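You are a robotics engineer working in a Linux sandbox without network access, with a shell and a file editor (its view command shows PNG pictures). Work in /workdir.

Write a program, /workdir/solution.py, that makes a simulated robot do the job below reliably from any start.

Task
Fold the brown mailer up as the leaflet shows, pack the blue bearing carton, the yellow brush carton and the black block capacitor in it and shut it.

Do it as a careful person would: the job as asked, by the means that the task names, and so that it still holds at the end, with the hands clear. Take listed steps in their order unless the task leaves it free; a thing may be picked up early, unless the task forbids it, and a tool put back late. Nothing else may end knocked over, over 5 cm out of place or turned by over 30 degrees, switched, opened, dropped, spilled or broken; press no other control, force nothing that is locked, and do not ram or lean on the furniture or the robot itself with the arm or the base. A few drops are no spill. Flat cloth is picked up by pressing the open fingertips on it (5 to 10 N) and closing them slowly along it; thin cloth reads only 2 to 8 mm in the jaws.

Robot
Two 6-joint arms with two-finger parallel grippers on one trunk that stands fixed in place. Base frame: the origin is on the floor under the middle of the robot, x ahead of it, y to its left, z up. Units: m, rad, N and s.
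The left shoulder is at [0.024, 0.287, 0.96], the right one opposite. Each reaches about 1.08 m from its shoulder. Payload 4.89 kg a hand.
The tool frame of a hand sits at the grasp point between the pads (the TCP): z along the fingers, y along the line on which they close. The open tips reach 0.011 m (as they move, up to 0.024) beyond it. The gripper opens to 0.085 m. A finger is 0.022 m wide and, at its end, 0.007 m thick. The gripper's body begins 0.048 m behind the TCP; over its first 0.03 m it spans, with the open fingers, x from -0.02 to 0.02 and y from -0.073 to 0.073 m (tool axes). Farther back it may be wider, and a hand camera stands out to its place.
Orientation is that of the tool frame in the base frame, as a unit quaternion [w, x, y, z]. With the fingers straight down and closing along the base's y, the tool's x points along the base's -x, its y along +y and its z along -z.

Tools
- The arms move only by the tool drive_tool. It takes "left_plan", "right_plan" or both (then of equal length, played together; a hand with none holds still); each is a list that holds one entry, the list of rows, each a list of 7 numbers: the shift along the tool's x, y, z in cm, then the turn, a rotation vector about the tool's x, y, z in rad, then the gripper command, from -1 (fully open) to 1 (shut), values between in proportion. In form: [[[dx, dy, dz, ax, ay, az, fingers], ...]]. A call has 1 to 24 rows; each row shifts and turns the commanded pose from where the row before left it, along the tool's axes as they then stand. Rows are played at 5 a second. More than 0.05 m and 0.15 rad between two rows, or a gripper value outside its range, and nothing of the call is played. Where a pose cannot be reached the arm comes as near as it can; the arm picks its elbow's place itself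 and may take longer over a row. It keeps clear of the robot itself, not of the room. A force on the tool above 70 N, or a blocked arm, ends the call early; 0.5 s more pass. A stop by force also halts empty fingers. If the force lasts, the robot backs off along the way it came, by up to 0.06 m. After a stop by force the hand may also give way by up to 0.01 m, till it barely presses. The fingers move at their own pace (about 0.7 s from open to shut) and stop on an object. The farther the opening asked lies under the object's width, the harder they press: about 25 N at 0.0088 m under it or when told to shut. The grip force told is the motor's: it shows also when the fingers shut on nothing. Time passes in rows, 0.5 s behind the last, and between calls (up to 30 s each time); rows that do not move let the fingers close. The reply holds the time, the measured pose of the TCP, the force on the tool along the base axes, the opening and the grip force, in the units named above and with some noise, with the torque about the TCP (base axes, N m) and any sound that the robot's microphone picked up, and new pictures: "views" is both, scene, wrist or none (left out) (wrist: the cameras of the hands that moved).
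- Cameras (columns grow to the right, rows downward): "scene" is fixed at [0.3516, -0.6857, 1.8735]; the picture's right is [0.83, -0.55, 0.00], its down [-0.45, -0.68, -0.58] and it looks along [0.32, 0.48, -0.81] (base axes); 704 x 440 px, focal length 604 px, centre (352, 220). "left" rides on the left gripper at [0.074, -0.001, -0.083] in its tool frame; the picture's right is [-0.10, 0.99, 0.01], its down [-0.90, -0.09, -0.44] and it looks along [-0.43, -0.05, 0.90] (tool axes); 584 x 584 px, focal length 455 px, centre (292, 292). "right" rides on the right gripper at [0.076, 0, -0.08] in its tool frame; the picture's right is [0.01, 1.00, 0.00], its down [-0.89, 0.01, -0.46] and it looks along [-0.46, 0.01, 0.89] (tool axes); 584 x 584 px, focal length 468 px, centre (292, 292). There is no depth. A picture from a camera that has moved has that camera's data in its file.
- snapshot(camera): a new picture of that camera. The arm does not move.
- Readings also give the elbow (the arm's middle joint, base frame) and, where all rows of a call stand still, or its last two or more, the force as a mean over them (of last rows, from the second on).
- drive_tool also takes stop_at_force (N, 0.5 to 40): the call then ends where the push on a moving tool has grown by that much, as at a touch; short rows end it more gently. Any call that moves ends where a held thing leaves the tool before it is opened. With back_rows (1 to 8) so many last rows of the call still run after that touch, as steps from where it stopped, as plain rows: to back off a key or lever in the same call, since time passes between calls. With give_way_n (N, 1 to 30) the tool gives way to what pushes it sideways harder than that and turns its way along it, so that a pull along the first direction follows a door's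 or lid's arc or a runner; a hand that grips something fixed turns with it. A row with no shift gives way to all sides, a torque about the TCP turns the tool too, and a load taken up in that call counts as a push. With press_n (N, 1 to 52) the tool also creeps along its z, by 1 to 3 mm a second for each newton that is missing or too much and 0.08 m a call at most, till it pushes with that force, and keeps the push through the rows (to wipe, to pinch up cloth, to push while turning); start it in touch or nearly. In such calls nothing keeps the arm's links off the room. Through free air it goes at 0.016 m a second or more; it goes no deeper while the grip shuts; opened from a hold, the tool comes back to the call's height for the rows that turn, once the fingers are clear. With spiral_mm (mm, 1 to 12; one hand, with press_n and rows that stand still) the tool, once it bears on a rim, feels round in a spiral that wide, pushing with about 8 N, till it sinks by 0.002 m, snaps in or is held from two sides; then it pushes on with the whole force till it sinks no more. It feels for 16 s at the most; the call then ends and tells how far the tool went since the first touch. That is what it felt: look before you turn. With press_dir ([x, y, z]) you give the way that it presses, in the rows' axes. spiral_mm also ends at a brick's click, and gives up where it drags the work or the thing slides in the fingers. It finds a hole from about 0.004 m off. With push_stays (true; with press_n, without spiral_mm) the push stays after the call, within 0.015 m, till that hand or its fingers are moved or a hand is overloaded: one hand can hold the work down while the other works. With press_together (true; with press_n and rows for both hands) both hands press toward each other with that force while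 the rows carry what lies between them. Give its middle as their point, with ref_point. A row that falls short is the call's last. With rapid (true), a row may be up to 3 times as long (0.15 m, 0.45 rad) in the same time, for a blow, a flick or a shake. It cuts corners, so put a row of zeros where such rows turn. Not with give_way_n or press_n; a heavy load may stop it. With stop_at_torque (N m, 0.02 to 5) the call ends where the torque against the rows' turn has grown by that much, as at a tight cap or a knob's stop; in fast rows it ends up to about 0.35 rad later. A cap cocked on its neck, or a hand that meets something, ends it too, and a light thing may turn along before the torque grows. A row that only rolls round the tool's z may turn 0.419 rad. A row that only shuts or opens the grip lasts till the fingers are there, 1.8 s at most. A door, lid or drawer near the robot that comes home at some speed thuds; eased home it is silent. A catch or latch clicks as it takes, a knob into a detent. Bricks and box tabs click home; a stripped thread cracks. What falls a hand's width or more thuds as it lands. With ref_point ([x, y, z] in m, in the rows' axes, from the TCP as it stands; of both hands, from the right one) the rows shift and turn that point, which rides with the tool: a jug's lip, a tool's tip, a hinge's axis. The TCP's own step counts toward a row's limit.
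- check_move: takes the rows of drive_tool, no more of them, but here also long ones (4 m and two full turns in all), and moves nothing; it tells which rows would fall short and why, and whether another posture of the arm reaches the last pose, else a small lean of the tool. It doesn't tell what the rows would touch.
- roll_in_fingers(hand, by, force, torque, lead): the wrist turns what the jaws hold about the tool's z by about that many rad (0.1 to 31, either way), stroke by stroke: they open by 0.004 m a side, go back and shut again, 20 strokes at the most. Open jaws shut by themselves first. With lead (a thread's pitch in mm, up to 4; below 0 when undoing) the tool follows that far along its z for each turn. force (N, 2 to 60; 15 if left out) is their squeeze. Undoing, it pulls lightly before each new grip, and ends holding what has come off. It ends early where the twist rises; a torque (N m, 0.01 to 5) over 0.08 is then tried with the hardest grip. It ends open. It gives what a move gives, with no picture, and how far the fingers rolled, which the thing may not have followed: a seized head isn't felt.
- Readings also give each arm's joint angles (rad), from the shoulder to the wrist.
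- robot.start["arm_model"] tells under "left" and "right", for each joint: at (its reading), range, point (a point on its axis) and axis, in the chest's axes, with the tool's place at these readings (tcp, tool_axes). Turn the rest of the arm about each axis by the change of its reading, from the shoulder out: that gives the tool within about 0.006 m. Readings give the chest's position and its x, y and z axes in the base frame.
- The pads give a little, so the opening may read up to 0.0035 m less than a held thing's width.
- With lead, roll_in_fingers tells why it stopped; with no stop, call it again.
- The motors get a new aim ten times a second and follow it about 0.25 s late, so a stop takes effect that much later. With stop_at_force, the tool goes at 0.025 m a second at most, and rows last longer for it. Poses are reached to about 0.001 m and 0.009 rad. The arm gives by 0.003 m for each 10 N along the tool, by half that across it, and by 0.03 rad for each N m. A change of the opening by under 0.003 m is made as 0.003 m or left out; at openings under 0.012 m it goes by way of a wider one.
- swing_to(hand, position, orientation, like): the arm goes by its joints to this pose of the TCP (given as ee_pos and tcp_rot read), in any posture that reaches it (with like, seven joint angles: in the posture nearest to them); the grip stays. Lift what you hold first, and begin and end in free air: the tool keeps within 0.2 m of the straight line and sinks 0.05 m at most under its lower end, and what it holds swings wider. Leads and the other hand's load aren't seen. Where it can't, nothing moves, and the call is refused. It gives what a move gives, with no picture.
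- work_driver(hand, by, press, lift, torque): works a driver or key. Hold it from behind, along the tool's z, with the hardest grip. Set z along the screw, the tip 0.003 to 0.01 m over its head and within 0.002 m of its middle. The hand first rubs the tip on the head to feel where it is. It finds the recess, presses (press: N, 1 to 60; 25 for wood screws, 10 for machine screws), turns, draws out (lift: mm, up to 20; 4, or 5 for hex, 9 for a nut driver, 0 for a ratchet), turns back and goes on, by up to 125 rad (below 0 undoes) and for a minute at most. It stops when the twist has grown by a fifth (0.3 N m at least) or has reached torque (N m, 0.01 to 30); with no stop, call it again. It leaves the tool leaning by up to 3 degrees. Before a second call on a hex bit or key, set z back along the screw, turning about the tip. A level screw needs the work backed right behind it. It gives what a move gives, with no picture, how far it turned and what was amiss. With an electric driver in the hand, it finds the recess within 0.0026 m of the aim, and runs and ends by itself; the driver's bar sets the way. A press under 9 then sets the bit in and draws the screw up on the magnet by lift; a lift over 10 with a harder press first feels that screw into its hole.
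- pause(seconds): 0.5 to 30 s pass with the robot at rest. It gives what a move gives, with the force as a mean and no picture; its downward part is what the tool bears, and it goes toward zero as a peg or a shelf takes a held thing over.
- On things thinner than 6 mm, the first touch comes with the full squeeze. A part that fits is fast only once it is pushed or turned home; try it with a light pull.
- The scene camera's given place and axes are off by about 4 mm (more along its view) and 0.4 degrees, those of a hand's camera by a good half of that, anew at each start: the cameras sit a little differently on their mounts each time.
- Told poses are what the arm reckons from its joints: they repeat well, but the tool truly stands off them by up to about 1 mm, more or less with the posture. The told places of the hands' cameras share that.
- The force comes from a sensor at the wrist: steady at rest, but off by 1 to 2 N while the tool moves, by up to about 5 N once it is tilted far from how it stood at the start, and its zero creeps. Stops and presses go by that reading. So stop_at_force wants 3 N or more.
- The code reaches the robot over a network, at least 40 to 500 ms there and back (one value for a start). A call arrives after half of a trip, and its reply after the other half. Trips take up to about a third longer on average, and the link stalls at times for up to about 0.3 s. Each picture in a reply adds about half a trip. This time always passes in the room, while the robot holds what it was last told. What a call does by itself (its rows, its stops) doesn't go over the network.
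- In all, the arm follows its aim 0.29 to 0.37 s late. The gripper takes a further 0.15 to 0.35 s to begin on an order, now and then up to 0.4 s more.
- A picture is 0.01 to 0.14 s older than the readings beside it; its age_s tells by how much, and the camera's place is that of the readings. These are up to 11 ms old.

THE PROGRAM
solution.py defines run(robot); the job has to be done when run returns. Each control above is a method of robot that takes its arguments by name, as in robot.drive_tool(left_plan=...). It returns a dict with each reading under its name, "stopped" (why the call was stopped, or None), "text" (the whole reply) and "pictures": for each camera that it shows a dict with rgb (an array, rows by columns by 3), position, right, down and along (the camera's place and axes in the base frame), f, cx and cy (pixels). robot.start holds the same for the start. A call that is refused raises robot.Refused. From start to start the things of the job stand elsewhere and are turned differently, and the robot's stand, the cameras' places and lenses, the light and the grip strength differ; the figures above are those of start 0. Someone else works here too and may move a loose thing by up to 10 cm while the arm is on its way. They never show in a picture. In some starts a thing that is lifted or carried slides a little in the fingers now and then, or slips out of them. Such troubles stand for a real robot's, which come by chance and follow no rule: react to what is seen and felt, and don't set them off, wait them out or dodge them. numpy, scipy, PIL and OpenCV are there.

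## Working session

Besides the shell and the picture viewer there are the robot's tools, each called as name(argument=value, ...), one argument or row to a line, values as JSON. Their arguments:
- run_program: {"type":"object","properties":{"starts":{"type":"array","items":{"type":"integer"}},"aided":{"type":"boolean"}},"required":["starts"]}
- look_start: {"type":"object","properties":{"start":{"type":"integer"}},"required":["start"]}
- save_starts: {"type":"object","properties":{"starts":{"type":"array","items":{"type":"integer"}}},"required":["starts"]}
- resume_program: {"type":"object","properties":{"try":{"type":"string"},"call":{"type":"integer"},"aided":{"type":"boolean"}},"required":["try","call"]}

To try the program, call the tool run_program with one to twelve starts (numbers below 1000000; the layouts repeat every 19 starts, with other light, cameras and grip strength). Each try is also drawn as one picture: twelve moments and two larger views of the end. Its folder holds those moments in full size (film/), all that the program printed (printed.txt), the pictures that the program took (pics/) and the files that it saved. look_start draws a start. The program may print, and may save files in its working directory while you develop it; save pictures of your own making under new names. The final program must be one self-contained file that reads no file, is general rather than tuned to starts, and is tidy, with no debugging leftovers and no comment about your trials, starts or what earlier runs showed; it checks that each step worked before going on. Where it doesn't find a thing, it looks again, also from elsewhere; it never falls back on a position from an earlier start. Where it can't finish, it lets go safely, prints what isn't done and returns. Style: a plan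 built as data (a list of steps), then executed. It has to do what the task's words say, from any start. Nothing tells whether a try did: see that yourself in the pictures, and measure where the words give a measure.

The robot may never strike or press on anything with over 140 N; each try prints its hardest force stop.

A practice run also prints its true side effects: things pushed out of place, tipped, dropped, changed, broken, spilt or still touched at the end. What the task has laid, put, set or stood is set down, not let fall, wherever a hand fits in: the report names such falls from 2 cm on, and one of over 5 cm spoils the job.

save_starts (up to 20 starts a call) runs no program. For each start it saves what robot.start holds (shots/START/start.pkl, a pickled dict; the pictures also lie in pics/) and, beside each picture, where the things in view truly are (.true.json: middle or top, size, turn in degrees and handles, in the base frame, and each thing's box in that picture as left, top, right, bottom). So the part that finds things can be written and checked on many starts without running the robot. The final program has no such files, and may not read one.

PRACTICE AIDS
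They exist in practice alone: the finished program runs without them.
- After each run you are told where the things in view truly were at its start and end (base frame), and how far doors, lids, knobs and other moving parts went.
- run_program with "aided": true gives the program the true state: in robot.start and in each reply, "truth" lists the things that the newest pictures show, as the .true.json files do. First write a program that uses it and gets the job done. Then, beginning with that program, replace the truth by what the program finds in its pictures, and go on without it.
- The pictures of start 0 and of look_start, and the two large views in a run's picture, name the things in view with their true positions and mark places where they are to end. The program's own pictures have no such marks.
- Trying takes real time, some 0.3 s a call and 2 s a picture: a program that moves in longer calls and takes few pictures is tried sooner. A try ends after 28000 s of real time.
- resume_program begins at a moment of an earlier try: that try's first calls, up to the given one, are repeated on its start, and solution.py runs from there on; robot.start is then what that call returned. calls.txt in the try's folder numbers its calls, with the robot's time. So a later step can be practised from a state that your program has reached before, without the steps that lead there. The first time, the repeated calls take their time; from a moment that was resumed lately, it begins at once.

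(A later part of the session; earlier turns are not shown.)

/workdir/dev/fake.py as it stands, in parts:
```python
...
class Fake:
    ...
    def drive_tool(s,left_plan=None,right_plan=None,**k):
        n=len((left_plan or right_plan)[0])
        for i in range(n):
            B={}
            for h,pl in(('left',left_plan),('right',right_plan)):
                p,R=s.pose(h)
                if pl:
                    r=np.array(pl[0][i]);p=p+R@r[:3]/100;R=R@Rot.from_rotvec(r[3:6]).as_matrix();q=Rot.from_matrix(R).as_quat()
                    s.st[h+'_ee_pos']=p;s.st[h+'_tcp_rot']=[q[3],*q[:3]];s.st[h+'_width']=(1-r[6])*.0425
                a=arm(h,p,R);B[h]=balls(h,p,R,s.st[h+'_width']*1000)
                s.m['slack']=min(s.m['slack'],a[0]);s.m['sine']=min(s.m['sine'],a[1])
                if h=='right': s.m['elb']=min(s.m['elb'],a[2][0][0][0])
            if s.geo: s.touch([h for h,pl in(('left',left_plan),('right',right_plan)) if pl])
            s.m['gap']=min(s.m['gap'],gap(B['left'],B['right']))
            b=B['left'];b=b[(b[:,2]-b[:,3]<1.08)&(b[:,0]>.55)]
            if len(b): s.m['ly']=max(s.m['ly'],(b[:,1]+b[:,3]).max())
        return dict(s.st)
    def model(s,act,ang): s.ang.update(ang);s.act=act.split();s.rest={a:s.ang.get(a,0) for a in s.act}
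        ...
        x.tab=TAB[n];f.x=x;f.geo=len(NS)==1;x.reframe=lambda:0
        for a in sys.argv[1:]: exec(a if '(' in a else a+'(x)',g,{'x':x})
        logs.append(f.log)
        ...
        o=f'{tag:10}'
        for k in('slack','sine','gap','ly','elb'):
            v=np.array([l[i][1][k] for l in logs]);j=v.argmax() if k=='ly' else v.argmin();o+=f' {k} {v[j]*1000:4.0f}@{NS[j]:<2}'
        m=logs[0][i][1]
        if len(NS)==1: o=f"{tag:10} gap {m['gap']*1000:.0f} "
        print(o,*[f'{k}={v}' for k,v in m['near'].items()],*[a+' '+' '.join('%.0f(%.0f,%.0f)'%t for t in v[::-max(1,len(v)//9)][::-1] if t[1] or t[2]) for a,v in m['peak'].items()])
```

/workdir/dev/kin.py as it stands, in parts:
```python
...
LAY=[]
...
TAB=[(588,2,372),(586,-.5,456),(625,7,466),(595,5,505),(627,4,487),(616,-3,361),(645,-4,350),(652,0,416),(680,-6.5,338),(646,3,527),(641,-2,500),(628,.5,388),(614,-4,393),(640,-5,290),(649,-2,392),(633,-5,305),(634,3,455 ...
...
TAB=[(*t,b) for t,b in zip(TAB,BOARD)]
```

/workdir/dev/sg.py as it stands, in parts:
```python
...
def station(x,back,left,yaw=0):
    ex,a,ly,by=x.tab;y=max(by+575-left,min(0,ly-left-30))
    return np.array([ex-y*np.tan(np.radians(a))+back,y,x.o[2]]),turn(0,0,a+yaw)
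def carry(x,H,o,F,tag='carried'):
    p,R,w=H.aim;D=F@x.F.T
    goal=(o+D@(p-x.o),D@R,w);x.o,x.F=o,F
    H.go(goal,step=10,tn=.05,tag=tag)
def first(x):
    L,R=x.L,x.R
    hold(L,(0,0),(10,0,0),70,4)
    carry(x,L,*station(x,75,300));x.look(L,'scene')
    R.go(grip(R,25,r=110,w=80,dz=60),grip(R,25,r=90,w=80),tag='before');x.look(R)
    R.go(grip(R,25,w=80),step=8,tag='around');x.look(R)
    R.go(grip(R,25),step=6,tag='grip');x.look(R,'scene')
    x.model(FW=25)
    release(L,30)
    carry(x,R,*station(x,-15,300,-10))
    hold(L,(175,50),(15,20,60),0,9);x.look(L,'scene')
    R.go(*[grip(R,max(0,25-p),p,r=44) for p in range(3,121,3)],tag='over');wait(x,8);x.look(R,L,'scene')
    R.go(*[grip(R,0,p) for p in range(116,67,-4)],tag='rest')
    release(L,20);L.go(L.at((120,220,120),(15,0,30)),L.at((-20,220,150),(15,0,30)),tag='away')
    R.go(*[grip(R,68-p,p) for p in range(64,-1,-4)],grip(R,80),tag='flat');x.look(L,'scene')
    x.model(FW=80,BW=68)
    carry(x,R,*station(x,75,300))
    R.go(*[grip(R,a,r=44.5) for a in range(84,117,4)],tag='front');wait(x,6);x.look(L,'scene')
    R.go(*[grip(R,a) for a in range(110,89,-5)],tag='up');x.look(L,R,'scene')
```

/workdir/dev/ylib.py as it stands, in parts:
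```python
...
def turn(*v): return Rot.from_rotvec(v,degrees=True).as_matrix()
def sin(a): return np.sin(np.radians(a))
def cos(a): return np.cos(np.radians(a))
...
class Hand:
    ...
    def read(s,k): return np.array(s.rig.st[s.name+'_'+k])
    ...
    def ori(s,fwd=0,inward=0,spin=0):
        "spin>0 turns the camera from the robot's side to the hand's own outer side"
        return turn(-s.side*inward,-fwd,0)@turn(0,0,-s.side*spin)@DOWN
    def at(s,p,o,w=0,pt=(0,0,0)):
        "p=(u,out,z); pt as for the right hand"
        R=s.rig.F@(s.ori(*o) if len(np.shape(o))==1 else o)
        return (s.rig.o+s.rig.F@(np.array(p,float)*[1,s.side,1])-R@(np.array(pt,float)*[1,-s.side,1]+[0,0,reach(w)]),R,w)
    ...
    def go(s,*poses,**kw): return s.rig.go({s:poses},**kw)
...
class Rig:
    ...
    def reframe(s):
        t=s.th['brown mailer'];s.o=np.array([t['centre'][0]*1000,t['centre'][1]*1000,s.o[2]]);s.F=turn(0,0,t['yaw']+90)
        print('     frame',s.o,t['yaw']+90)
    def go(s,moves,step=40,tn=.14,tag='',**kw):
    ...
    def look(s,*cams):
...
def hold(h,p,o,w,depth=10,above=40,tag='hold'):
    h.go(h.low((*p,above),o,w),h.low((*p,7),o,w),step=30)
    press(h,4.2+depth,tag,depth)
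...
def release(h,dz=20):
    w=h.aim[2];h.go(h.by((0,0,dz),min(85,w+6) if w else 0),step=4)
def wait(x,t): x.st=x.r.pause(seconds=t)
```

View /tmp/a.png

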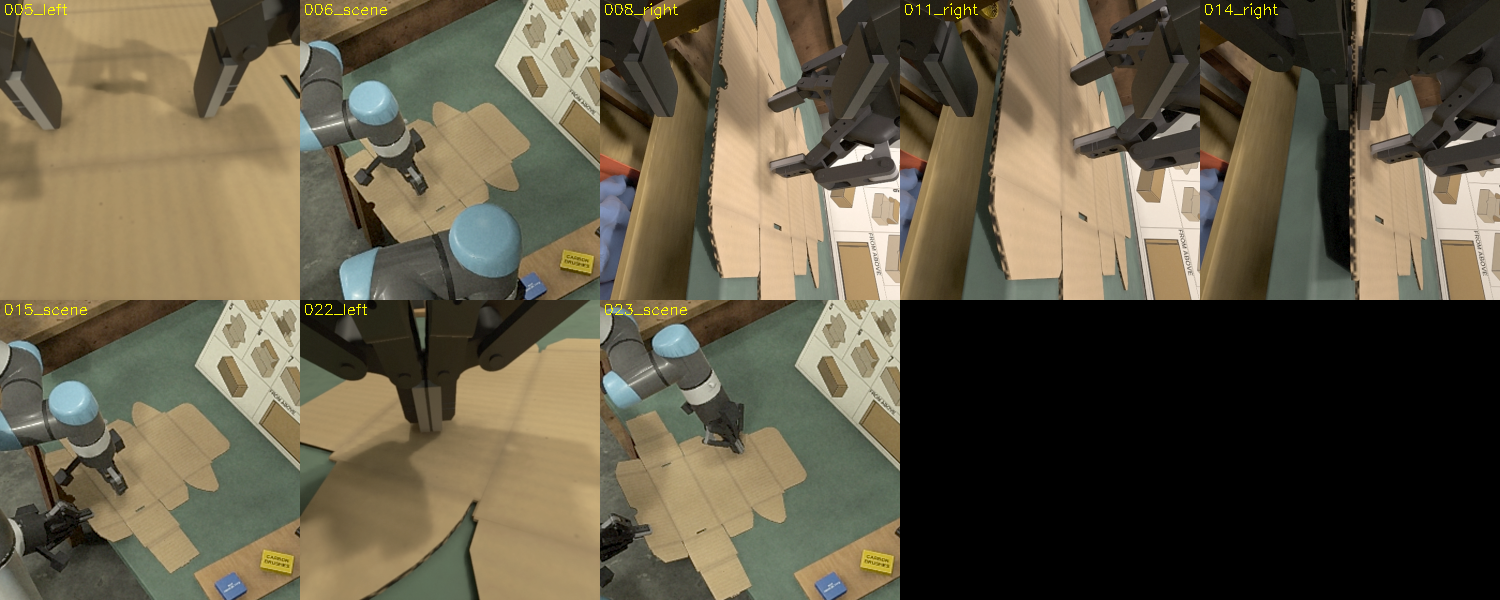

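```bash
cd /workdir && python3 - <<'E'
s=open('/workdir/dev/sg.py').read()
s=s.replace("np.array([ex-y*np.tan(np.radians(a))+back,","np.array([max(612,ex-y*np.tan(np.radians(a))+back),")
s=s.replace("carry(x,L,*station(x,75,300));x.look(L,'scene')","carry(x,L,*station(x,70,300));x.look(L,'scene');x.reframe()")
s=s.replace("r=110,w=80,dz=60","r=90,w=80,dz=60").replace("r=90,w=80),tag","r=80,w=80),tag")
open('/workdir/dev/sg.py','w').write(s)
s=open('/workdir/dev/fake.py').read()
s=s.replace("s.m['sine']=min(s.m['sine'],a[1])","s.m['sine']=min(s.m['sine'],a[1]);s.m['low']=min(s.m['low'],a[2][2][0][0]-.195+max(0,abs(a[2][2][0][1])-.25))").replace("'ly','elb'):","'ly','elb','low'):")
open('/workdir/dev/fake.py','w').write(s)
E
(cat dev/ylib.py dev/sg.py; echo "def run(robot):
    x=Rig(robot,(726,12,727.5,4));x.tab=(588,2,372,-261);first(x)") > solution.py; python3 dev/fake.py first
```

```text
hold       slack   85@8  sine  994@8  gap  214@11 ly  398@2  elb   28@5  low  200@1 
carried    slack   97@8  sine  994@8  gap  216@11 ly  349@2  elb   28@5  low  253@11
before     slack  160@8  sine  742@1  gap   27@16 ly  349@2  elb   24@5  low   49@1 
around     slack  160@8  sine  755@1  gap   21@16 ly  349@2  elb  320@1  low   64@1 
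grip       slack  160@8  sine  766@1  gap   21@16 ly  349@2  elb  329@1  low   79@1 
carried    slack  159@8  sine  582@10 gap   34@16 ly  349@2  elb  286@1  low   19@12
hold       slack  112@8  sine  582@10 gap   85@0  ly  474@2  elb  286@1  low   19@12
over       slack  -16@2  sine  583@10 gap   67@10 ly  474@2  elb  223@5  low   20@12
rest       slack    5@2  sine  933@10 gap   74@10 ly  474@2  elb  223@5  low  175@5 
away       slack  114@8  sine  933@10 gap   81@10 ly  543@2  elb  223@5  low  175@5 
flat       slack  261@2  sine  958@10 gap  157@10 ly  463@8  elb  221@5  low  129@5 
carried    slack  201@10 sine  993@10 gap  165@8  ly  463@8  elb  256@5  low  189@12
front      slack   33@16 sine  984@1  gap  177@8  ly  463@8  elb  293@0  low  221@0 
up         slack   62@16 sine  989@1  gap  180@1  ly  463@8  elb  304@0  low  221@0 
```

run_program(
  starts=[0],
  aided=true,
)

```text
start 0: the program ran to its end; ended at 95 s after 39 calls; force stops 0; side effects: mailer front is still touched; picture: runs/040_start0/film.png
truly, at the start (base frame, m): brown mailer middle [0.726, 0.012, 0.729], turned -86.0 degrees; blue bearing carton middle [0.72, -0.328, 0.745], turned 178.0 degrees; brown mailer inside top [0.73, 0.012, 0.731], turned -86.0 degrees; yellow brush carton middle [0.824, -0.337, 0.745], turned -48.0 degrees; black block capacitor middle [0.916, -0.324, 0.746], turned -79.0 degrees; brown mailer left front ear middle [0.643, 0.119, 0.729], turned to -0.0 degrees (shut 90.0, open 0.0); brown mailer left outer wall middle [0.717, 0.146, 0.729], turned to -0.0 degrees (shut 90.0, open 0.0); brown mailer left wall top middle [0.714, 0.184, 0.729], turned to -0.0 degrees (shut 90.0, open 0.0); brown mailer front wall middle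 [0.649, 0.007, 0.729], turned to -0.0 degrees (shut 90.0, open 0.0); brown mailer left inner wall middle [0.711, 0.222, 0.729], turned to -0.0 degrees (shut 90.0, open 0.0); brown mailer left back ear middle [0.793, 0.13, 0.729], turned to 0.0 degrees (shut 90.0, open 0.0); brown mailer back wall middle [0.803, 0.017, 0.729], turned to -0.0 degrees (shut 90.0, open 0.0); brown mailer right front ear middle [0.658, -0.106, 0.729], turned to -0.0 degrees (shut 90.0, open 0.0); brown mailer left lid wing middle [0.868, 0.134, 0.729], turned to 0.0 degrees (shut 90.0, open 0.0); order board middle [0.816, -0.325, 0.733], turned -95.0 degrees; brown mailer right inner wall middle [0.74, -0.198, 0.729], turned to -0.0 degrees (shut 90.0, open 0.0)
truly, at the end (base frame, m): brown mailer middle [0.664, 0.014, 0.73], turned -88.0 degrees; blue bearing carton middle [0.72, -0.328, 0.745], turned 178.0 degrees; brown mailer inside top [0.668, 0.014, 0.732], turned -88.0 degrees; yellow brush carton middle [0.824, -0.337, 0.745], turned -48.0 degrees; black block capacitor middle [0.916, -0.324, 0.746], turned -79.0 degrees; brown mailer front wall middle [0.622, 0.012, 0.766], turned to 88.7 degrees (shut 90.0, open 0.0); brown mailer right front ear middle [0.626, -0.101, 0.764], turned to 0.1 degrees (shut 90.0, open 0.0); brown mailer right outer wall middle [0.669, -0.12, 0.73], turned to 0.2 degrees (shut 90.0, open 0.0); brown mailer back wall middle [0.725, 0.016, 0.76], turned to 58.0 degrees (shut 90.0, open 0.0); brown mailer right back ear middle [0.728, -0.097, 0.758], turned to 0.1 degrees (shut 90.0, open 0.0); brown mailer right wall top middle [0.67, -0.159, 0.73], turned to -0.0 degrees (shut 90.0, open 0.0); brown mailer right lid wing middle [0.768, -0.095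, 0.821], turned to 0.1 degrees (shut 90.0, open 0.0); brown mailer lid middle [0.765, 0.017, 0.823], turned to 0.2 degrees (shut 90.0, open 0.0); brown mailer left front ear middle [0.618, 0.125, 0.765], turned to 0.1 degrees (shut 90.0, open 0.0); brown mailer right inner wall middle [0.671, -0.197, 0.73], turned to -0.0 degrees (shut 90.0, open 0.0); brown mailer left inner wall middle [0.656, 0.224, 0.731], turned to -0.0 degrees (shut 90.0, open 0.0)
truly, parts that move: brown mailer left front ear turns from 90 (shut) to 0 (open) degrees: -0 at the start, -0 to 0.1 on the way, 0.1 at the end; brown mailer left outer wall turns from 90 (shut) to 0 (open) degrees: -0 at the start, -0.2 to 0.1 on the way, -0.2 at the end; brown mailer left wall top turns from 90 (shut) to 0 (open) degrees: -0 at the start, -0 to -0 on the way, -0 at the end; brown mailer front wall turns from 90 (shut) to 0 (open) degrees: -0 at the start, -0 to 115 on the way, 88.7 at the end; brown mailer left inner wall turns from 90 (shut) to 0 (open) degrees: -0 at the start, -0 to -0 on the way, -0 at the end; brown mailer left back ear turns from 90 (shut) to 0 (open) degrees: 0 at the start, 0 to 0.1 on the way, 0 at the end; brown mailer back wall turns from 90 (shut) to 0 (open) degrees: -0 at the start, -0 to 112.8 on the way, 58 at the end; brown mailer right front ear turns from 90 (shut) to 0 (open) degrees: -0 at the start, -0 to 0.1 on the way, 0.1 at the end
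hold t 5.4 L[0.4 0.4 4.4] F[-0.6 0.9 8.2] w71.3 R[-215.4 -423.6 255.6] F[-0.1 -0.2 0.2] w85.3
carried t 8.0 L[1.2 0.2 5. ] F[ 2.3 -0.3 7.5] w71.3 R[-132. -435.3 255.5] F[-0.1 0.  0.1] w85.3
     box [13.4 -2.5  1.5] 2.0 0 
     frame [671.   12.  727.5] 2.0
before t 14.1 L[-12.6  2.7  4.8] F[1.7 0. 7.6] w71.3 R[-114.1 -54.7  35.2] F[-2.7 -0.1 1.7] w80.3
     box [0.  0.  1.5] 2.0 0 
around t 17.1 L[-12.7  2.7  4.8] F[ 2. -0.2 7.3] w71.3 R[-82.2 -54.9 20.7] F[-3.1 -1.2 1.6] w80.3
     box [0.  0.  1.5] 2.0 0 
grip t 23.4 L[-13.5  2.4  5.1] F[-0.4 0.  9.1] w71.6 R[-80.6 -54.9 19.6] F[0. 0.1 0.9] w2.9
     box [-1.   0.   2.5] 2.0 1 FW=24
carried t 30.6 L[44.7 6.9 33. ] F[-0.5 0.6 0.5] w76.3 R[-81.9 -54.8 20.9] F[-1.2 -0.7 3.4] w2.9
hold t 36.0 L[175.9 50.5  7.1] F[-0.7 -1. 16.7] w0.0 R[-82.2 -54.8 21. ] F[-0.8 -0.6 3.3] w3.2
     box [-2.1  0.7  3.5] -7.0 2 FW=22
over t 48.0 L[177.6 51.7  6.6] F[12.3 0.7 14.9] w0.0 R[100.1 -55.5 115.2] F[-13.7 -2.3 11.8] w4.0
     box [60.1 -3.7 40.5] -4.0 113 FW=7 BW=113
rest t 63.4 L[176.4 52.4  7.1] F[ 0.3 3.1 16.2] w0.0 R[ -7.2 -54.3 119.6] F[-1.  1.6 0.2] w3.2
away t 68.9 L[-18.8 220.9 149.8] F[-0.2 0.5 0.7] w0.0 R[ -6.4 -54.7 119.7] F[-0.3 -0. -0.7] w2.9
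flat t 73.9 L[-19.1 220.4 149.7] F[0. 0.6 0.7] w0.0 R[-48.7 -55.1 46.2] F[-0.3 0.1 2.3] w2.9
     box [1.  0.1 3.5] -8.0 2 FW=77 BW=57
carried t 78.2 L[-31.2 222.1 149.7] F[-0.2 0.7 0.5] w0.0 R[-49.1 -55.  45.7] F[-1.7 0.3 1.2] w2.9
front t 81.2 L[-31.2 222.1 149.7] F[0. 0.3 0.7] w0.0 R[-22.2 -54.9 41.7] F[-1.  0.1 1.9] w2.9
     box [ 2.5 -0.1  2.5] 2.0 1 FW=115 BW=58
up t 92.0 L[-31.2 222.1 149.7] F[-0.4 0.7 0.7] w0.0 R[-41.1 -55.3 46. ] F[-0.1 0.2 0. ] w2.9
     box [ 1.5 -0.1  2.5] 2.0 1 FW=89 BW=58
```

```bash
cd /workdir
cat > dev/sg.py <<'E'
def grip(H,a,pitch=0,r=45,w=0,dz=0,out=66):
    p=np.array([-83-r*cos(a),r*sin(a)]);p=np.array([[cos(pitch),sin(pitch)],[-sin(pitch),cos(pitch)]])@p
    return H.at((41.5+p[0],out,p[1]+1.4+dz),turn(0,a+pitch-90,0)@H.ori(0,8,90),w)
def home(H,w=0): return H.at((-30,175,150),(15,5,45),w)
def station(x,back,left,yaw=0):
    ex,a,ly,by=x.tab;y=max(by+575-left,min(0,ly-left-30))
    return np.array([max(612,ex-y*np.tan(np.radians(a))+back),y,x.o[2]]),turn(0,0,a+yaw)
def carry(x,H,o,F,tag='carried'):
    p,R,w=H.aim;D=F@x.F.T
    goal=(o+D@(p-x.o),D@R,w);x.o,x.F=o,F
    H.go(goal,step=10,tn=.05,tag=tag)
def first(x):
    L,R=x.L,x.R
    R.go(R.at((-100,300,230),(15,0,45),80))
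    hold(L,(8,10),(10,0,0),70,6)
    carry(x,L,*station(x,68,300));x.look(L,'scene');x.reframe()
    R.go(grip(R,25,r=90,w=80,dz=80,out=150),grip(R,25,r=82,w=80),tag='before');x.look(R)
    R.go(grip(R,25,w=80),step=8,tag='around')
    R.go(grip(R,25),step=6,tag='grip');x.look(R,'scene')
    x.model(FW=25)
    release(L,30)
    carry(x,R,*station(x,-15,300,-10))
    hold(L,(222,45),(8,20,45),0,9);x.look(L,'scene')
    R.go(*[grip(R,max(0,25-p),p,r=43) for p in range(3,124,3)],tag='over');wait(x,8);x.look(R,L,'scene')
    R.go(*[grip(R,0,p,r=43.5) for p in range(116,67,-4)],tag='rest')
    release(L,20);L.go(L.at((200,100,130),(8,15,30)),L.at((120,230,170),(15,0,10)),L.at((-20,230,170),(15,0,10)),tag='away')
    R.go(*[grip(R,68-p,p) for p in range(64,-1,-4)],grip(R,80),tag='flat')
    x.model(FW=80,BW=65)
    carry(x,R,*station(x,75,300))
    R.go(*[grip(R,a,r=43.5) for a in range(84,117,4)],tag='front');wait(x,6)
    R.go(*[grip(R,a,r=43.5) for a in range(110,89,-5)],tag='up');x.model(FW=90);L.go(home(L),tag='home');x.look(L,R,'scene');x.reframe()
def ears(x,W):
    n=W.name[0].upper();bw=x.ang.get('BW',65)
    def back(dn,dv,spin,s,up=0): return W.at((41.5+s*cos(bw)-dn*sin(bw),94.9+dv,s*sin(bw)+dn*cos(bw)+up),(bw-48,10,spin),0,(0,0,-8))
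    path=[(0,62,30,31),(-9,49,30,34),(-7,44,30,33),(3,40,22,30),(13,32,10,28),(21,21,0,21),(31,14,0,15),(35,7,0,11),(34,-2,0,9),(30,-8,0,9)]
    W.go(back(20,62,30,31,55),back(*path[0]),step=25,tag='ear near')
    x.model(n+'BE')
    W.go(*[back(*p) for p in path[1:3]],step=4,tag='ear touch')
    W.go(*[back(*p) for p in path[3:]],step=6,tag='ear in');wait(x,2);x.look(W)
    x.model(n+'BE',**{n+'BE':78})
    W.go(*[back(*p) for p in path[-2:5:-1]],back(33,30,0,25),back(45,34,0,25,55),step=10,tag='ear out')
    x.model()
    def front(f,up=0):
        r=np.interp(f,(0,60,110,140),(34,28,25,27));c=1.4+10.4*abs(cos(f))+13*abs(sin(f))
        return W.at((-41.5+r*sin(f)-c*cos(f),94.9+r*cos(f)+c*sin(f),42+up),(0,10,0),0,(0,0,-8))
    W.go(front(-12,55),front(-12),step=20,tag='ear near')
    x.model(n+'FE')
    W.go(*[front(f) for f in range(0,141,10)],tag='ear in');wait(x,2);x.look(W)
    x.model(n+'FE',**{n+'FE':78})
    W.go(*[front(f) for f in range(125,60,-15)],front(60,60),tag='ear out');x.model()
    W.go(home(W),tag='home');x.look(W,'scene');print('     ears',x.ang.get(n+'BE'),x.ang.get(n+'FE'))
def take(H):
    H.go(grip(H,90,r=115,w=30,out=85),grip(H,90,r=85,w=30,out=72));H.go(grip(H,90,w=30),step=10);H.go(grip(H,90),tag='grip')
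def drop(H):
    H.go(H.by((0,0,0),30));H.go(H.by((0,6,40)),H.by((-10,30,70)),step=15);H.go(home(H),tag='drop')
def handover(x,A,B): take(B);drop(A);x.look(A,B,'scene');x.reframe()
def wall(x,W,H):
    n=W.name[0].upper()
    o=(40,0,90);pt=(0,-4.3,0)
    W.go(W.at((-50,200,110),(25,0,70)),W.at((-70,222,40),o,0,pt),tag='ready')
    p0,R0,_=H.aim;c=x.o+x.F@[41.5,0,1.4]
    def tilt(a,dz=0): D=x.F@turn(0,a,0)@x.F.T;return (c+D@(p0-c)+[0,0,dz],D@R0,0)
    H.go(*[tilt(a) for a in range(5,26,5)],step=6,tag='tilt')
    W.go(W.at((-55,222,15),o,0,pt),W.at((-22,222,15),o,0,pt),step=8,tag='under')
    def lift(a,r=125,u=-22): return W.at((u,98.4+r*cos(a)+11.8*sin(a),1.4+r*sin(a)-18*cos(a)),o,0,pt)
    H.go(*[tilt(a) for a in range(20,-1,-5)],tilt(0,-1),step=6,tag='level')
    x.model(n+'O:'+n+'I',FW=90)
    W.go(*[lift(a) for a in range(15,96,5)],tag='lifted');wait(x,3)
    x.look(W,H)
    x.model(n+'O:'+n+'I',**{n+'O':42})
    W.go(*[lift(a) for a in range(85,24,-10)],tag='back')
    x.look(W,H);print('     rest',x.ang.get(n+'O'))
    x.model()
    w=62
    def A(out,z,w=w,lean=10): return W.at((0,out,z),(0,lean,0),w,(0,w/2+3.5,-9.5))
    def about(c,a,r): return A(c[0]+r*cos(a)+10.9*sin(a),c[1]+r*sin(a)-10.9*cos(a))
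    W.go(W.by((0,30,0)),A(245,85),tag='turn')
    x.model(n+'O:'+n+'I')
    W.go(*[A(98.4+147*cos(a)+7,1.4+147*sin(a)-13) for a in range(35,91,5)],step=15,tag='up')
    x.model(n+'T:'+n+'I',**{n+'O':90})
    W.go(*[about((98.4,72.3),a,r) for a,r in zip(range(100,181,10),np.linspace(63,53,9))],tag='over')
    x.model(n+'I',**{n+'T':90})
    W.go(A(45,70),A(45,55),A(50,45,54,10),step=5,tag='down')
    x.look(W,H)
    W.go(A(62,40,37,8),W.at((0,85,20),(0,0,0),31),W.at((0,85,11),(0,0,0),31),step=4,tag='close')
    W.go(*[W.at((0,100-w/2,z),(0,0,0),w) for w,z in((27,11),(24,11.5),(21,12),(18,12.5),(15,13),(12,13.5)) for _ in range(3)],step=3,tag='pinch')
    W.go(W.at((0,95,13),(0,0,0),0),tag='tight')
    x.look(W,H)
    W.go(W.by((0,0,0),20));W.go(W.by((0,0,80)),step=10)
    W.go(W.at((0,92,90),(5,0,0),0));W.go(W.at((0,92,67),(5,0,0),0),step=3,tag='seat');W.go(W.by((0,0,50)))
    x.model(**{n+'I':90});W.go(home(W),tag='home')
    x.look(W,H,'scene');x.reframe();print('     wall',*[x.ang.get(n+k) for k in('O','T','I','BE','FE')])
def tray(x):
    L,R=x.L,x.R
    first(x);ears(x,L);handover(x,R,L);ears(x,R);wall(x,R,L)
    R.go(R.at((-60,300,200),(15,5,45)));carry(x,L,*station(x,80,425));R.go(home(R));x.look(R,L,'scene');x.reframe()
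    handover(x,L,R);wall(x,L,R);drop(R)
E
python3 - <<'E'
s=open('/workdir/dev/fake.py').read()
s=s.replace("(b[:,1]+b[:,3]).max())","(b[:,1]+b[:,3]-s.x.tab[2]/1000-.12*(b[:,2]-b[:,3]>.89)).max())")
open('/workdir/dev/fake.py','w').write(s)
E
cat > dev/mk.sh <<'E'
cd /workdir
(cat dev/ylib.py dev/sg.py dev/sh.py 2>/dev/null; python3 -c "
import sys;sys.path.insert(0,'dev')
from kin import *
print('LAY=',[tuple(map(float,l)) for l in LAY]);print('TAB=',TAB)"; echo "def begin(robot):
    x=Rig(robot);x.o[2]-=.3;x.tab=TAB[np.argmin([np.hypot(l[0]*1000-x.o[0],l[1]*1000-x.o[1]) for l in LAY])];return x
def run(robot):
    $1") > solution.py
E
sh dev/mk.sh "x=begin(robot);tray(x)"; python3 dev/fake.py tray;  NS=[0] python3 dev/fake.py tray
```

```text
     ears None None
     ears None None
     rest None
     wall None None None None None
     rest None
     wall None None None None None
     ears None None
     ears None None
     rest None
     wall None None None None None
     rest None
     wall None None None None None
     ears None None
     ears None None
     rest None
     wall None None None None None
     rest None
     wall None None None None None
     ears None None
     ears None None
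     rest None
     wall None None None None None
     rest None
     wall None None None None None
     ears None None
     ears None None
     rest None
     wall None None None None None
     rest None
     wall None None None None None
     ears None None
     ears None None
     rest None
     wall None None None None None
     rest None
     wall None None None None None
     ears None None
     ears None None
     rest None
     wall None None None None None
     rest None
     wall None None None None None
     ears None None
     ears None None
     rest None
     wall None None None None None
     rest None
     wall None None None None None
     ears None None
     ears None None
     rest None
     wall None None None None None
     rest None
     wall None None None None None
     ears None None
     ears None None
     rest None
     wall None None None None None
     rest None
     wall None None None None None
     ears None None
     ears None None
     rest None
     wall None None None None None
     rest None
     wall None None None None None
     ears None None
     ears None None
     rest None
     wall None None None None None
     rest None
     wall None None None None None
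     ears None None
     ears None None
     rest None
     wall None None None None None
     rest None
     wall None None None None None
     ears None None
     ears None None
     rest None
     wall None None None None None
     rest None
     wall None None None None None
     ears None None
     ears None None
     rest None
     wall None None None None None
     rest None
     wall None None None None None
     ears None None
     ears None None
     rest None
     wall None None None None None
     rest None
     wall None None None None None
     ears None None
     ears None None
     rest None
     wall None None None None None
     rest None
     wall None None None None None
hold       slack   87@8  sine  983@16 gap  187@16 ly -164@13 elb   -2@13 low  122@12
carried    slack   99@8  sine  983@16 gap  190@16 ly -192@13 elb   -2@13 low  122@12
before     slack  159@8  sine  859@1  gap   51@16 ly -192@13 elb   12@13 low   50@1 
around     slack  159@8  sine  863@1  gap   47@16 ly -192@13 elb  337@1  low   67@1 
grip       slack  159@8  sine  875@1  gap   48@16 ly -192@13 elb  347@1  low   83@1 
carried    slack  158@8  sine  695@10 gap   59@16 ly -192@13 elb  301@1  low   18@12
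hold       slack   34@8  sine  695@10 gap  109@0  ly -101@13 elb  301@1  low   18@12
over       slack   -2@2  sine  697@10 gap   92@10 ly -102@13 elb  216@5  low   20@12
rest       slack   36@2  sine  936@10 gap  102@10 ly -102@13 elb  215@5  low  165@15
away       slack   37@8  sine  936@10 gap  124@10 ly  -27@13 elb  215@5  low  165@15
flat       slack  287@8  sine  984@10 gap  191@8  ly -157@13 elb  212@5  low  118@15
carried    slack  232@10 sine  997@7  gap  200@8  ly -157@13 elb  249@5  low  175@15
front      slack   59@2  sine  958@1  gap  207@8  ly -157@13 elb  291@0  low  230@0 
up         slack   89@16 sine  967@1  gap  211@8  ly -157@13 elb  301@0  low  230@0 
home       slack  187@16 sine  991@7  gap  171@7  ly   -0@13 elb  301@0  low  217@0 
ear near   slack  187@16 sine  983@10 gap  140@8  ly  -10@13 elb  301@0  low  235@0 
ear touch  slack  182@8  sine  983@10 gap  135@8  ly  -17@13 elb  301@0  low  287@0 
ear in     slack  187@16 sine  985@10 gap   77@5  ly  -33@13 elb  301@0  low  264@0 
ear out    slack  187@16 sine  985@10 gap   81@7  ly  -36@13 elb  301@0  low  258@0 
ear near   slack  187@16 sine  985@10 gap  102@7  ly  -36@13 elb  301@0  low  252@0 
ear in     slack  168@8  sine  985@10 gap   67@8  ly  -35@13 elb  301@0  low  261@0 
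ear out    slack  170@8  sine  985@10 gap   76@8  ly  -42@13 elb  301@0  low  287@0 
home       slack  187@16 sine  989@10 gap  107@8  ly   -9@13 elb  301@0  low  219@0 
grip       slack  181@8  sine  990@10 gap   47@7  ly  -18@13 elb  301@0  low  227@0 
drop       slack  184@16 sine  990@10 gap   47@7  ly -102@13 elb  205@0  low  230@1 
ear near   slack  188@8  sine  990@10 gap  140@7  ly -102@13 elb  228@0  low  245@1 
ear touch  slack  188@8  sine  990@10 gap  135@7  ly -102@13 elb  339@5  low  278@1 
ear in     slack  188@8  sine  990@10 gap   78@7  ly -102@13 elb  329@0  low  274@1 
ear out    slack  188@8  sine  990@10 gap   81@7  ly -102@13 elb  279@0  low  269@1 
ear near   slack  188@8  sine  985@0  gap  102@8  ly -102@13 elb  253@0  low  262@1 
ear in     slack  175@16 sine  985@0  gap   67@7  ly -102@13 elb  291@0  low  271@1 
ear out    slack  178@16 sine  985@0  gap   76@7  ly -102@13 elb  273@0  low  278@1 
home       slack  188@8  sine  990@0  gap  107@7  ly -102@13 elb  205@0  low  230@1 
ready      slack  188@8  sine  969@1  gap  171@7  ly -102@13 elb  206@0  low  111@1 
tilt       slack   40@8  sine  969@1  gap  212@8  ly -103@13 elb  310@5  low  111@1 
under      slack   40@8  sine  969@1  gap  230@8  ly -118@13 elb  317@5  low  114@1 
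level      slack   55@8  sine  972@0  gap  198@8  ly -102@13 elb  343@5  low  158@1 
lifted     slack  188@8  sine  938@1  gap   82@8  ly -102@13 elb  258@0  low  158@1 
back       slack  188@8  sine  945@1  gap  100@8  ly -102@13 elb  259@5  low  158@1 
turn       slack  188@8  sine  976@10 gap  215@8  ly -102@13 elb  269@5  low  156@1 
up         slack  174@2  sine  985@0  gap  111@7  ly -102@13 elb  271@5  low  278@1 
over       slack  158@16 sine  985@0  gap   57@7  ly -102@13 elb  278@0  low  278@1 
down       slack  159@16 sine  986@0  gap   57@7  ly -102@13 elb  315@0  low  278@1 
close      slack  143@16 sine  987@0  gap   60@7  ly -102@13 elb  330@0  low  278@1 
pinch      slack  144@16 sine  990@10 gap   66@7  ly -102@13 elb  336@0  low  278@1 
tight      slack  149@16 sine  990@10 gap   75@7  ly -102@13 elb  336@0  low  278@1 
seat       slack  138@16 sine  990@10 gap   57@7  ly -102@13 elb  293@0  low  278@1 
home       slack  153@16 sine  990@10 gap   58@7  ly -102@13 elb  205@0  low  230@1 
carried    slack  138@8  sine  990@10 gap  190@13 ly -102@13 elb  113@5  low  192@1 
grip       slack  138@8  sine  990@13 gap   47@7  ly -212@8  elb  141@12 low  210@1 
drop       slack  135@8  sine  990@13 gap   47@7  ly -127@13 elb  287@5  low  231@1 
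ready      slack  228@8  sine  965@0  gap  171@7  ly -114@8  elb  287@5  low  114@0 
tilt       slack   85@2  sine  965@0  gap  212@7  ly -124@8  elb  291@0  low  114@0 
under      slack   85@2  sine  966@0  gap  230@7  ly   21@8  elb  354@15 low  117@0 
level      slack  101@2  sine  971@0  gap  198@7  ly   21@8  elb  287@5  low  160@0 
lifted     slack  232@17 sine  934@0  gap   82@7  ly   22@8  elb  288@5  low  160@0 
back       slack  232@17 sine  941@0  gap  100@7  ly   16@8  elb  288@5  low  161@0 
turn       slack  166@8  sine  974@0  gap  215@7  ly   40@8  elb  288@5  low  159@0 
up         slack  120@8  sine  985@12 gap  111@8  ly  -28@13 elb  288@5  low  286@1 
over       slack  106@8  sine  985@10 gap   57@8  ly -156@13 elb  288@5  low  286@1 
down       slack  108@8  sine  985@10 gap   57@8  ly -189@8  elb  288@5  low  286@1 
close      slack   95@8  sine  987@10 gap   60@8  ly -190@8  elb  288@5  low  286@1 
pinch      slack   96@8  sine  990@13 gap   66@4  ly -211@8  elb  288@5  low  286@1 
tight      slack  100@8  sine  990@13 gap   75@5  ly -210@8  elb  288@5  low  286@1 
seat       slack   89@8  sine  990@13 gap   57@8  ly -209@8  elb  288@5  low  286@1 
home       slack  105@8  sine  990@13 gap   58@8  ly -127@13 elb  288@5  low  231@1 
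drop       slack  212@8  sine  990@13 gap  169@7  ly -127@13 elb  182@15 low  228@1 
     ears None None
     ears None None
     rest None
     wall None None None None None
     rest None
     wall None None None None None
hold       gap 224  l:BASE=-1 l:table=-3
carried    gap 223  l:BW=-1 l:table=-3 l:BASE=-1
before     gap 51  l:BASE=-1 l:table=-3 r:table=-10
around     gap 47  l:BASE=-1 l:table=-3 r:table=-26
grip       gap 48  l:BASE=-1 l:table=-3 r:FW=-1 r:table=-23
carried    gap 60  l:BASE=0 l:table=2 r:FW=-1 r:table=-1 r:RFE=0
hold       gap 109  r:FW=-1 r:table=-1 l:TUCK=-1 l:table=-6
over       gap 92  l:TUCK=-1 l:table=-6 r:FW=-1 r:table=3
rest       gap 102  l:TUCK=-1 l:table=-6
away       gap 144  l:TUCK=-1 l:table=-3
flat       gap 191 
carried    gap 206  r:FW=-1
front      gap 213  r:FW=-1
up         gap 214  r:FW=-1
home       gap 171  r:FW=-1
ear near   gap 140  r:FW=-1
ear touch  gap 135  r:FW=-1 LBE 0(84,132) 5(91,131) 13(95,130) 21(94,131)
ear in     gap 77  r:FW=-1 l:BASE=7 LBE 29(93,130) 36(92,131) 42(92,130) 48(88,131) 54(68,131) 62(66,131) 70(64,131) 78(56,125) 83(54,128) 87(52,131) 91(55,129) 98(62,121) 105(60,123) 113(59,124) 121(58,125) 128(58,125) 135(58,126)
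ear out    gap 81  r:FW=-1 LBE 121(58,125) 105(60,123) 91(55,129) 78(60,131)
ear near   gap 102  r:FW=-1
ear in     gap 67  r:FW=-1 LFE 1(-84,116) 10(-84,117) 20(-84,118) 30(-84,120) 40(-84,122) 50(-84,124) 60(-84,126) 70(-84,128) 80(-84,130) 90(-84,128) 100(-84,112) 110(-84,115) 120(-84,118) 130(-84,121) 140(-84,125)
ear out    gap 76  r:FW=-1 LFE 125(-84,120) 110(-84,115) 95(-84,112) 80(-84,130)
home       gap 107  r:FW=-1
grip       gap 47  r:FW=-1 l:FW=-1
drop       gap 47  l:FW=-1
ear near   gap 140  l:FW=-1
ear touch  gap 135  l:FW=-1 RBE 0(84,-132) 5(91,-131) 13(95,-130) 21(94,-131)
ear in     gap 78  l:FW=-1 r:BASE=7 RBE 29(93,-130) 36(92,-131) 42(92,-130) 48(88,-131) 54(68,-131) 62(66,-131) 70(64,-131) 78(56,-125) 83(54,-128) 87(52,-131) 91(55,-129) 98(62,-121) 105(60,-123) 113(59,-124) 121(58,-125) 128(58,-125) 135(58,-126)
ear out    gap 81  l:FW=-1 RBE 121(58,-125) 105(60,-123) 91(55,-129) 78(60,-131)
ear near   gap 102  l:FW=-1
ear in     gap 67  l:FW=-1 RFE 1(-84,-116) 10(-84,-117) 20(-84,-118) 30(-84,-120) 40(-84,-122) 50(-84,-124) 60(-84,-126) 70(-84,-128) 80(-84,-130) 90(-84,-121) 100(-84,-112) 110(-84,-115) 120(-84,-118) 130(-84,-121) 140(-84,-125)
ear out    gap 76  l:FW=-1 RFE 125(-84,-120) 110(-84,-115) 95(-84,-112) 80(-84,-130)
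home       gap 107  l:FW=-1
ready      gap 171  l:FW=-1
tilt       gap 212  l:FW=-1
under      gap 230  r:RI=7
level      gap 198  r:RI=7 l:FW=-1
lifted     gap 82  l:FW=-1 RO:RI 43(-32,-245) 45(-32,-243) 46(-32,-241) 50(-33,-243) 53(-34,-245) 52(-37,-236) 56(-35,-237) 61(-37,-241) 65(-35,-241) 69(-35,-244) 73(-34,-244) 78(-32,-243) 82(-30,-243) 86(-28,-242) 96(-29,-219)
back       gap 100  l:FW=-1 RO:RI 50(-33,-243) 45(-32,-243)
turn       gap 215  l:FW=-1
up         gap 111  l:FW=-1 RO:RI 36(7,-246) 41(7,-246) 46(3,-246) 51(7,-246) 56(7,-247) 61(3,-247) 66(7,-247) 71(7,-247) 76(7,-244) 81(10,-232) 87(10,-232) 92(10,-233)
over       gap 57  l:FW=-1 RT:RI 10(10,-234) 20(10,-235) 29(10,-235) 39(7,-223) 50(10,-223) 60(10,-224) 70(10,-224) 80(10,-220) 91(-7,-220)
down       gap 57  l:FW=-1 r:RFE=1 r:RBE=4 r:RO=5 RI 7(7,-221) 12(-7,-221) 17(10,-223) 22(-7,-224) 26(10,-225) 30(-7,-227) 33(10,-229) 39(10,-229) 45(-3,-231)
close      gap 60  l:FW=-1 r:RFE=-1 r:RBE=1 r:RO=-1 r:RT=-1 RI 47(3,-230) 51(-10,-229) 53(-10,-228) 56(10,-227) 59(-3,-226) 66(0,-229) 69(-7,-233) 70(-7,-236) 71(-7,-238) 72(-7,-241)
pinch      gap 66  l:FW=-1 r:RFE=-1 r:RBE=2 r:RO=-1 r:RT=0 RI 200(-13,-180) 250(-19,-182) 300(-29,-239) 350(20,-188) 400(5,-193) 440(-7,-238) 490(10,-209) 540(14,-224) 590(-11,-237) 640(35,-228) 681(20,-182) 731(-14,-215)
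tight      gap 75  l:FW=-1 r:RFE=-1 r:RBE=3 r:RO=-1 r:RT=-1 RI 756(14,-203)
seat       gap 57  l:FW=-1 r:RFE=1 r:RBE=2 r:RO=-1 r:RT=-1 RI 781(3,-218) 830(10,-214) 880(10,-204) 930(-7,-192) 980(20,-243) 1021(-11,-204) 1028(-11,-199) 1040(-10,-182) 1090(-10,-179) 1140(10,-181)
home       gap 58  l:FW=-1 RI 1019(-11,-206) 1006(-11,-229)
carried    gap 205  l:FW=-1 l:LFE=-1
grip       gap 47  l:FW=-1 r:FW=-1
drop       gap 47  r:FW=-1
ready      gap 171  r:FW=-1
tilt       gap 212  r:FW=-1
under      gap 230  l:LI=7
level      gap 198  l:LI=7 r:FW=-1
lifted     gap 82  r:FW=-1 LO:LI 43(-32,245) 45(-32,243) 46(-32,241) 50(-33,243) 53(-34,245) 52(-37,236) 56(-35,237) 61(-37,241) 65(-35,241) 69(-35,244) 73(-34,244) 78(-32,243) 82(-30,243) 86(-28,242) 96(-29,219)
back       gap 100  r:FW=-1 LO:LI 50(-33,243) 45(-32,243)
turn       gap 215  r:FW=-1
up         gap 111  r:FW=-1 LO:LI 36(7,246) 41(7,246) 46(7,246) 51(7,246) 56(7,247) 61(7,247) 66(7,247) 71(7,247) 76(7,244) 81(10,232) 87(7,232) 92(10,233)
over       gap 57  r:FW=-1 LT:LI 10(10,234) 20(-7,235) 29(0,235) 39(10,223) 50(10,223) 60(10,224) 70(10,224) 80(-10,221) 91(10,220)
down       gap 57  l:LFE=1 r:FW=-1 l:LBE=4 l:LO=5 LI 7(3,221) 12(10,221) 17(3,223) 22(3,224) 26(-7,225) 30(3,227) 33(-7,229) 39(-3,229) 45(0,231)
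close      gap 60  l:LFE=-1 l:LBE=1 l:LO=-1 r:FW=-1 l:LT=-1 LI 47(-10,230) 51(-10,229) 53(-10,228) 56(-10,227) 59(-10,226) 66(-10,229) 69(7,233) 70(-7,236) 71(-7,238) 72(-7,241)
pinch      gap 66  l:LFE=-1 l:LBE=2 l:LO=-1 l:LT=0 r:FW=-1 LI 200(-13,180) 250(-19,182) 300(-28,239) 350(20,188) 400(-9,193) 440(-10,238) 490(-7,209) 540(14,224) 590(-13,236) 640(35,228) 681(20,182) 731(-14,215)
tight      gap 75  l:LFE=-1 l:LBE=3 l:LO=-1 l:LT=-1 r:FW=-1 LI 756(-5,203)
seat       gap 57  l:LFE=1 l:LBE=2 l:LO=-1 l:LT=-1 r:FW=-1 LI 781(7,218) 830(10,214) 880(10,204) 930(7,192) 980(20,243) 1021(-11,204) 1028(-11,199) 1040(-10,182) 1090(-10,179) 1140(10,181)
home       gap 58  r:FW=-1 LI 1019(-11,206) 1006(-11,229)
drop       gap 169 
```

```bash
cd /workdir && python3 - <<'E'
s=open('/workdir/dev/fake.py').read()
s=s.replace("(b[:,0]>.55)","(b[:,0]+b[:,3]>(s.x.tab[0]-s.x.tab[2]*np.tan(np.radians(s.x.tab[1]))-80)/1000)")
s=s.replace("        for a in sys.argv[1:]: exec(","        with contextlib.redirect_stdout(io.StringIO()):\n         for a in sys.argv[1:]: exec(")
s=s.replace("o+=f' {k} {v[j]*1000:4.0f}@{NS[j]:<2}'","o+=f' {k} {v[j]*1000:.0f}@{NS[j]}' if (v[j]>-.02 if k=='ly' else v[j]<dict(slack=.03,sine=.5,gap=.03,elb=.02,low=.02)[k]) else ''")
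s=s.replace("        print(o,*[f'{k}={v}'","        if len(o)>10 and i>=int(os.environ.get('FROM',0))%len(logs[0]): print(i,o,*[f'{k}={v}'")
open('/workdir/dev/fake.py','w').write(s)
s=open('/workdir/dev/sg.py').read()
s=s.replace("R.at((-100,300,230),(15,0,45),80)","R.at((-40,260,230),(5,0,45),80)")
open('/workdir/dev/sg.py','w').write(s)
E
sh dev/mk.sh "x=begin(robot);tray(x)"; python3 dev/fake.py tray
```

```text
5 carried    low 18@12
6 hold       low 18@12
7 over       slack -2@2
14 home       ly 9@13
15 ear near   ly -10@13
16 ear touch  ly -17@13
22 home       ly -9@13
23 grip       ly -18@13
55 lifted     ly -7@0
56 back       ly -10@0
57 turn       ly 20@18
```

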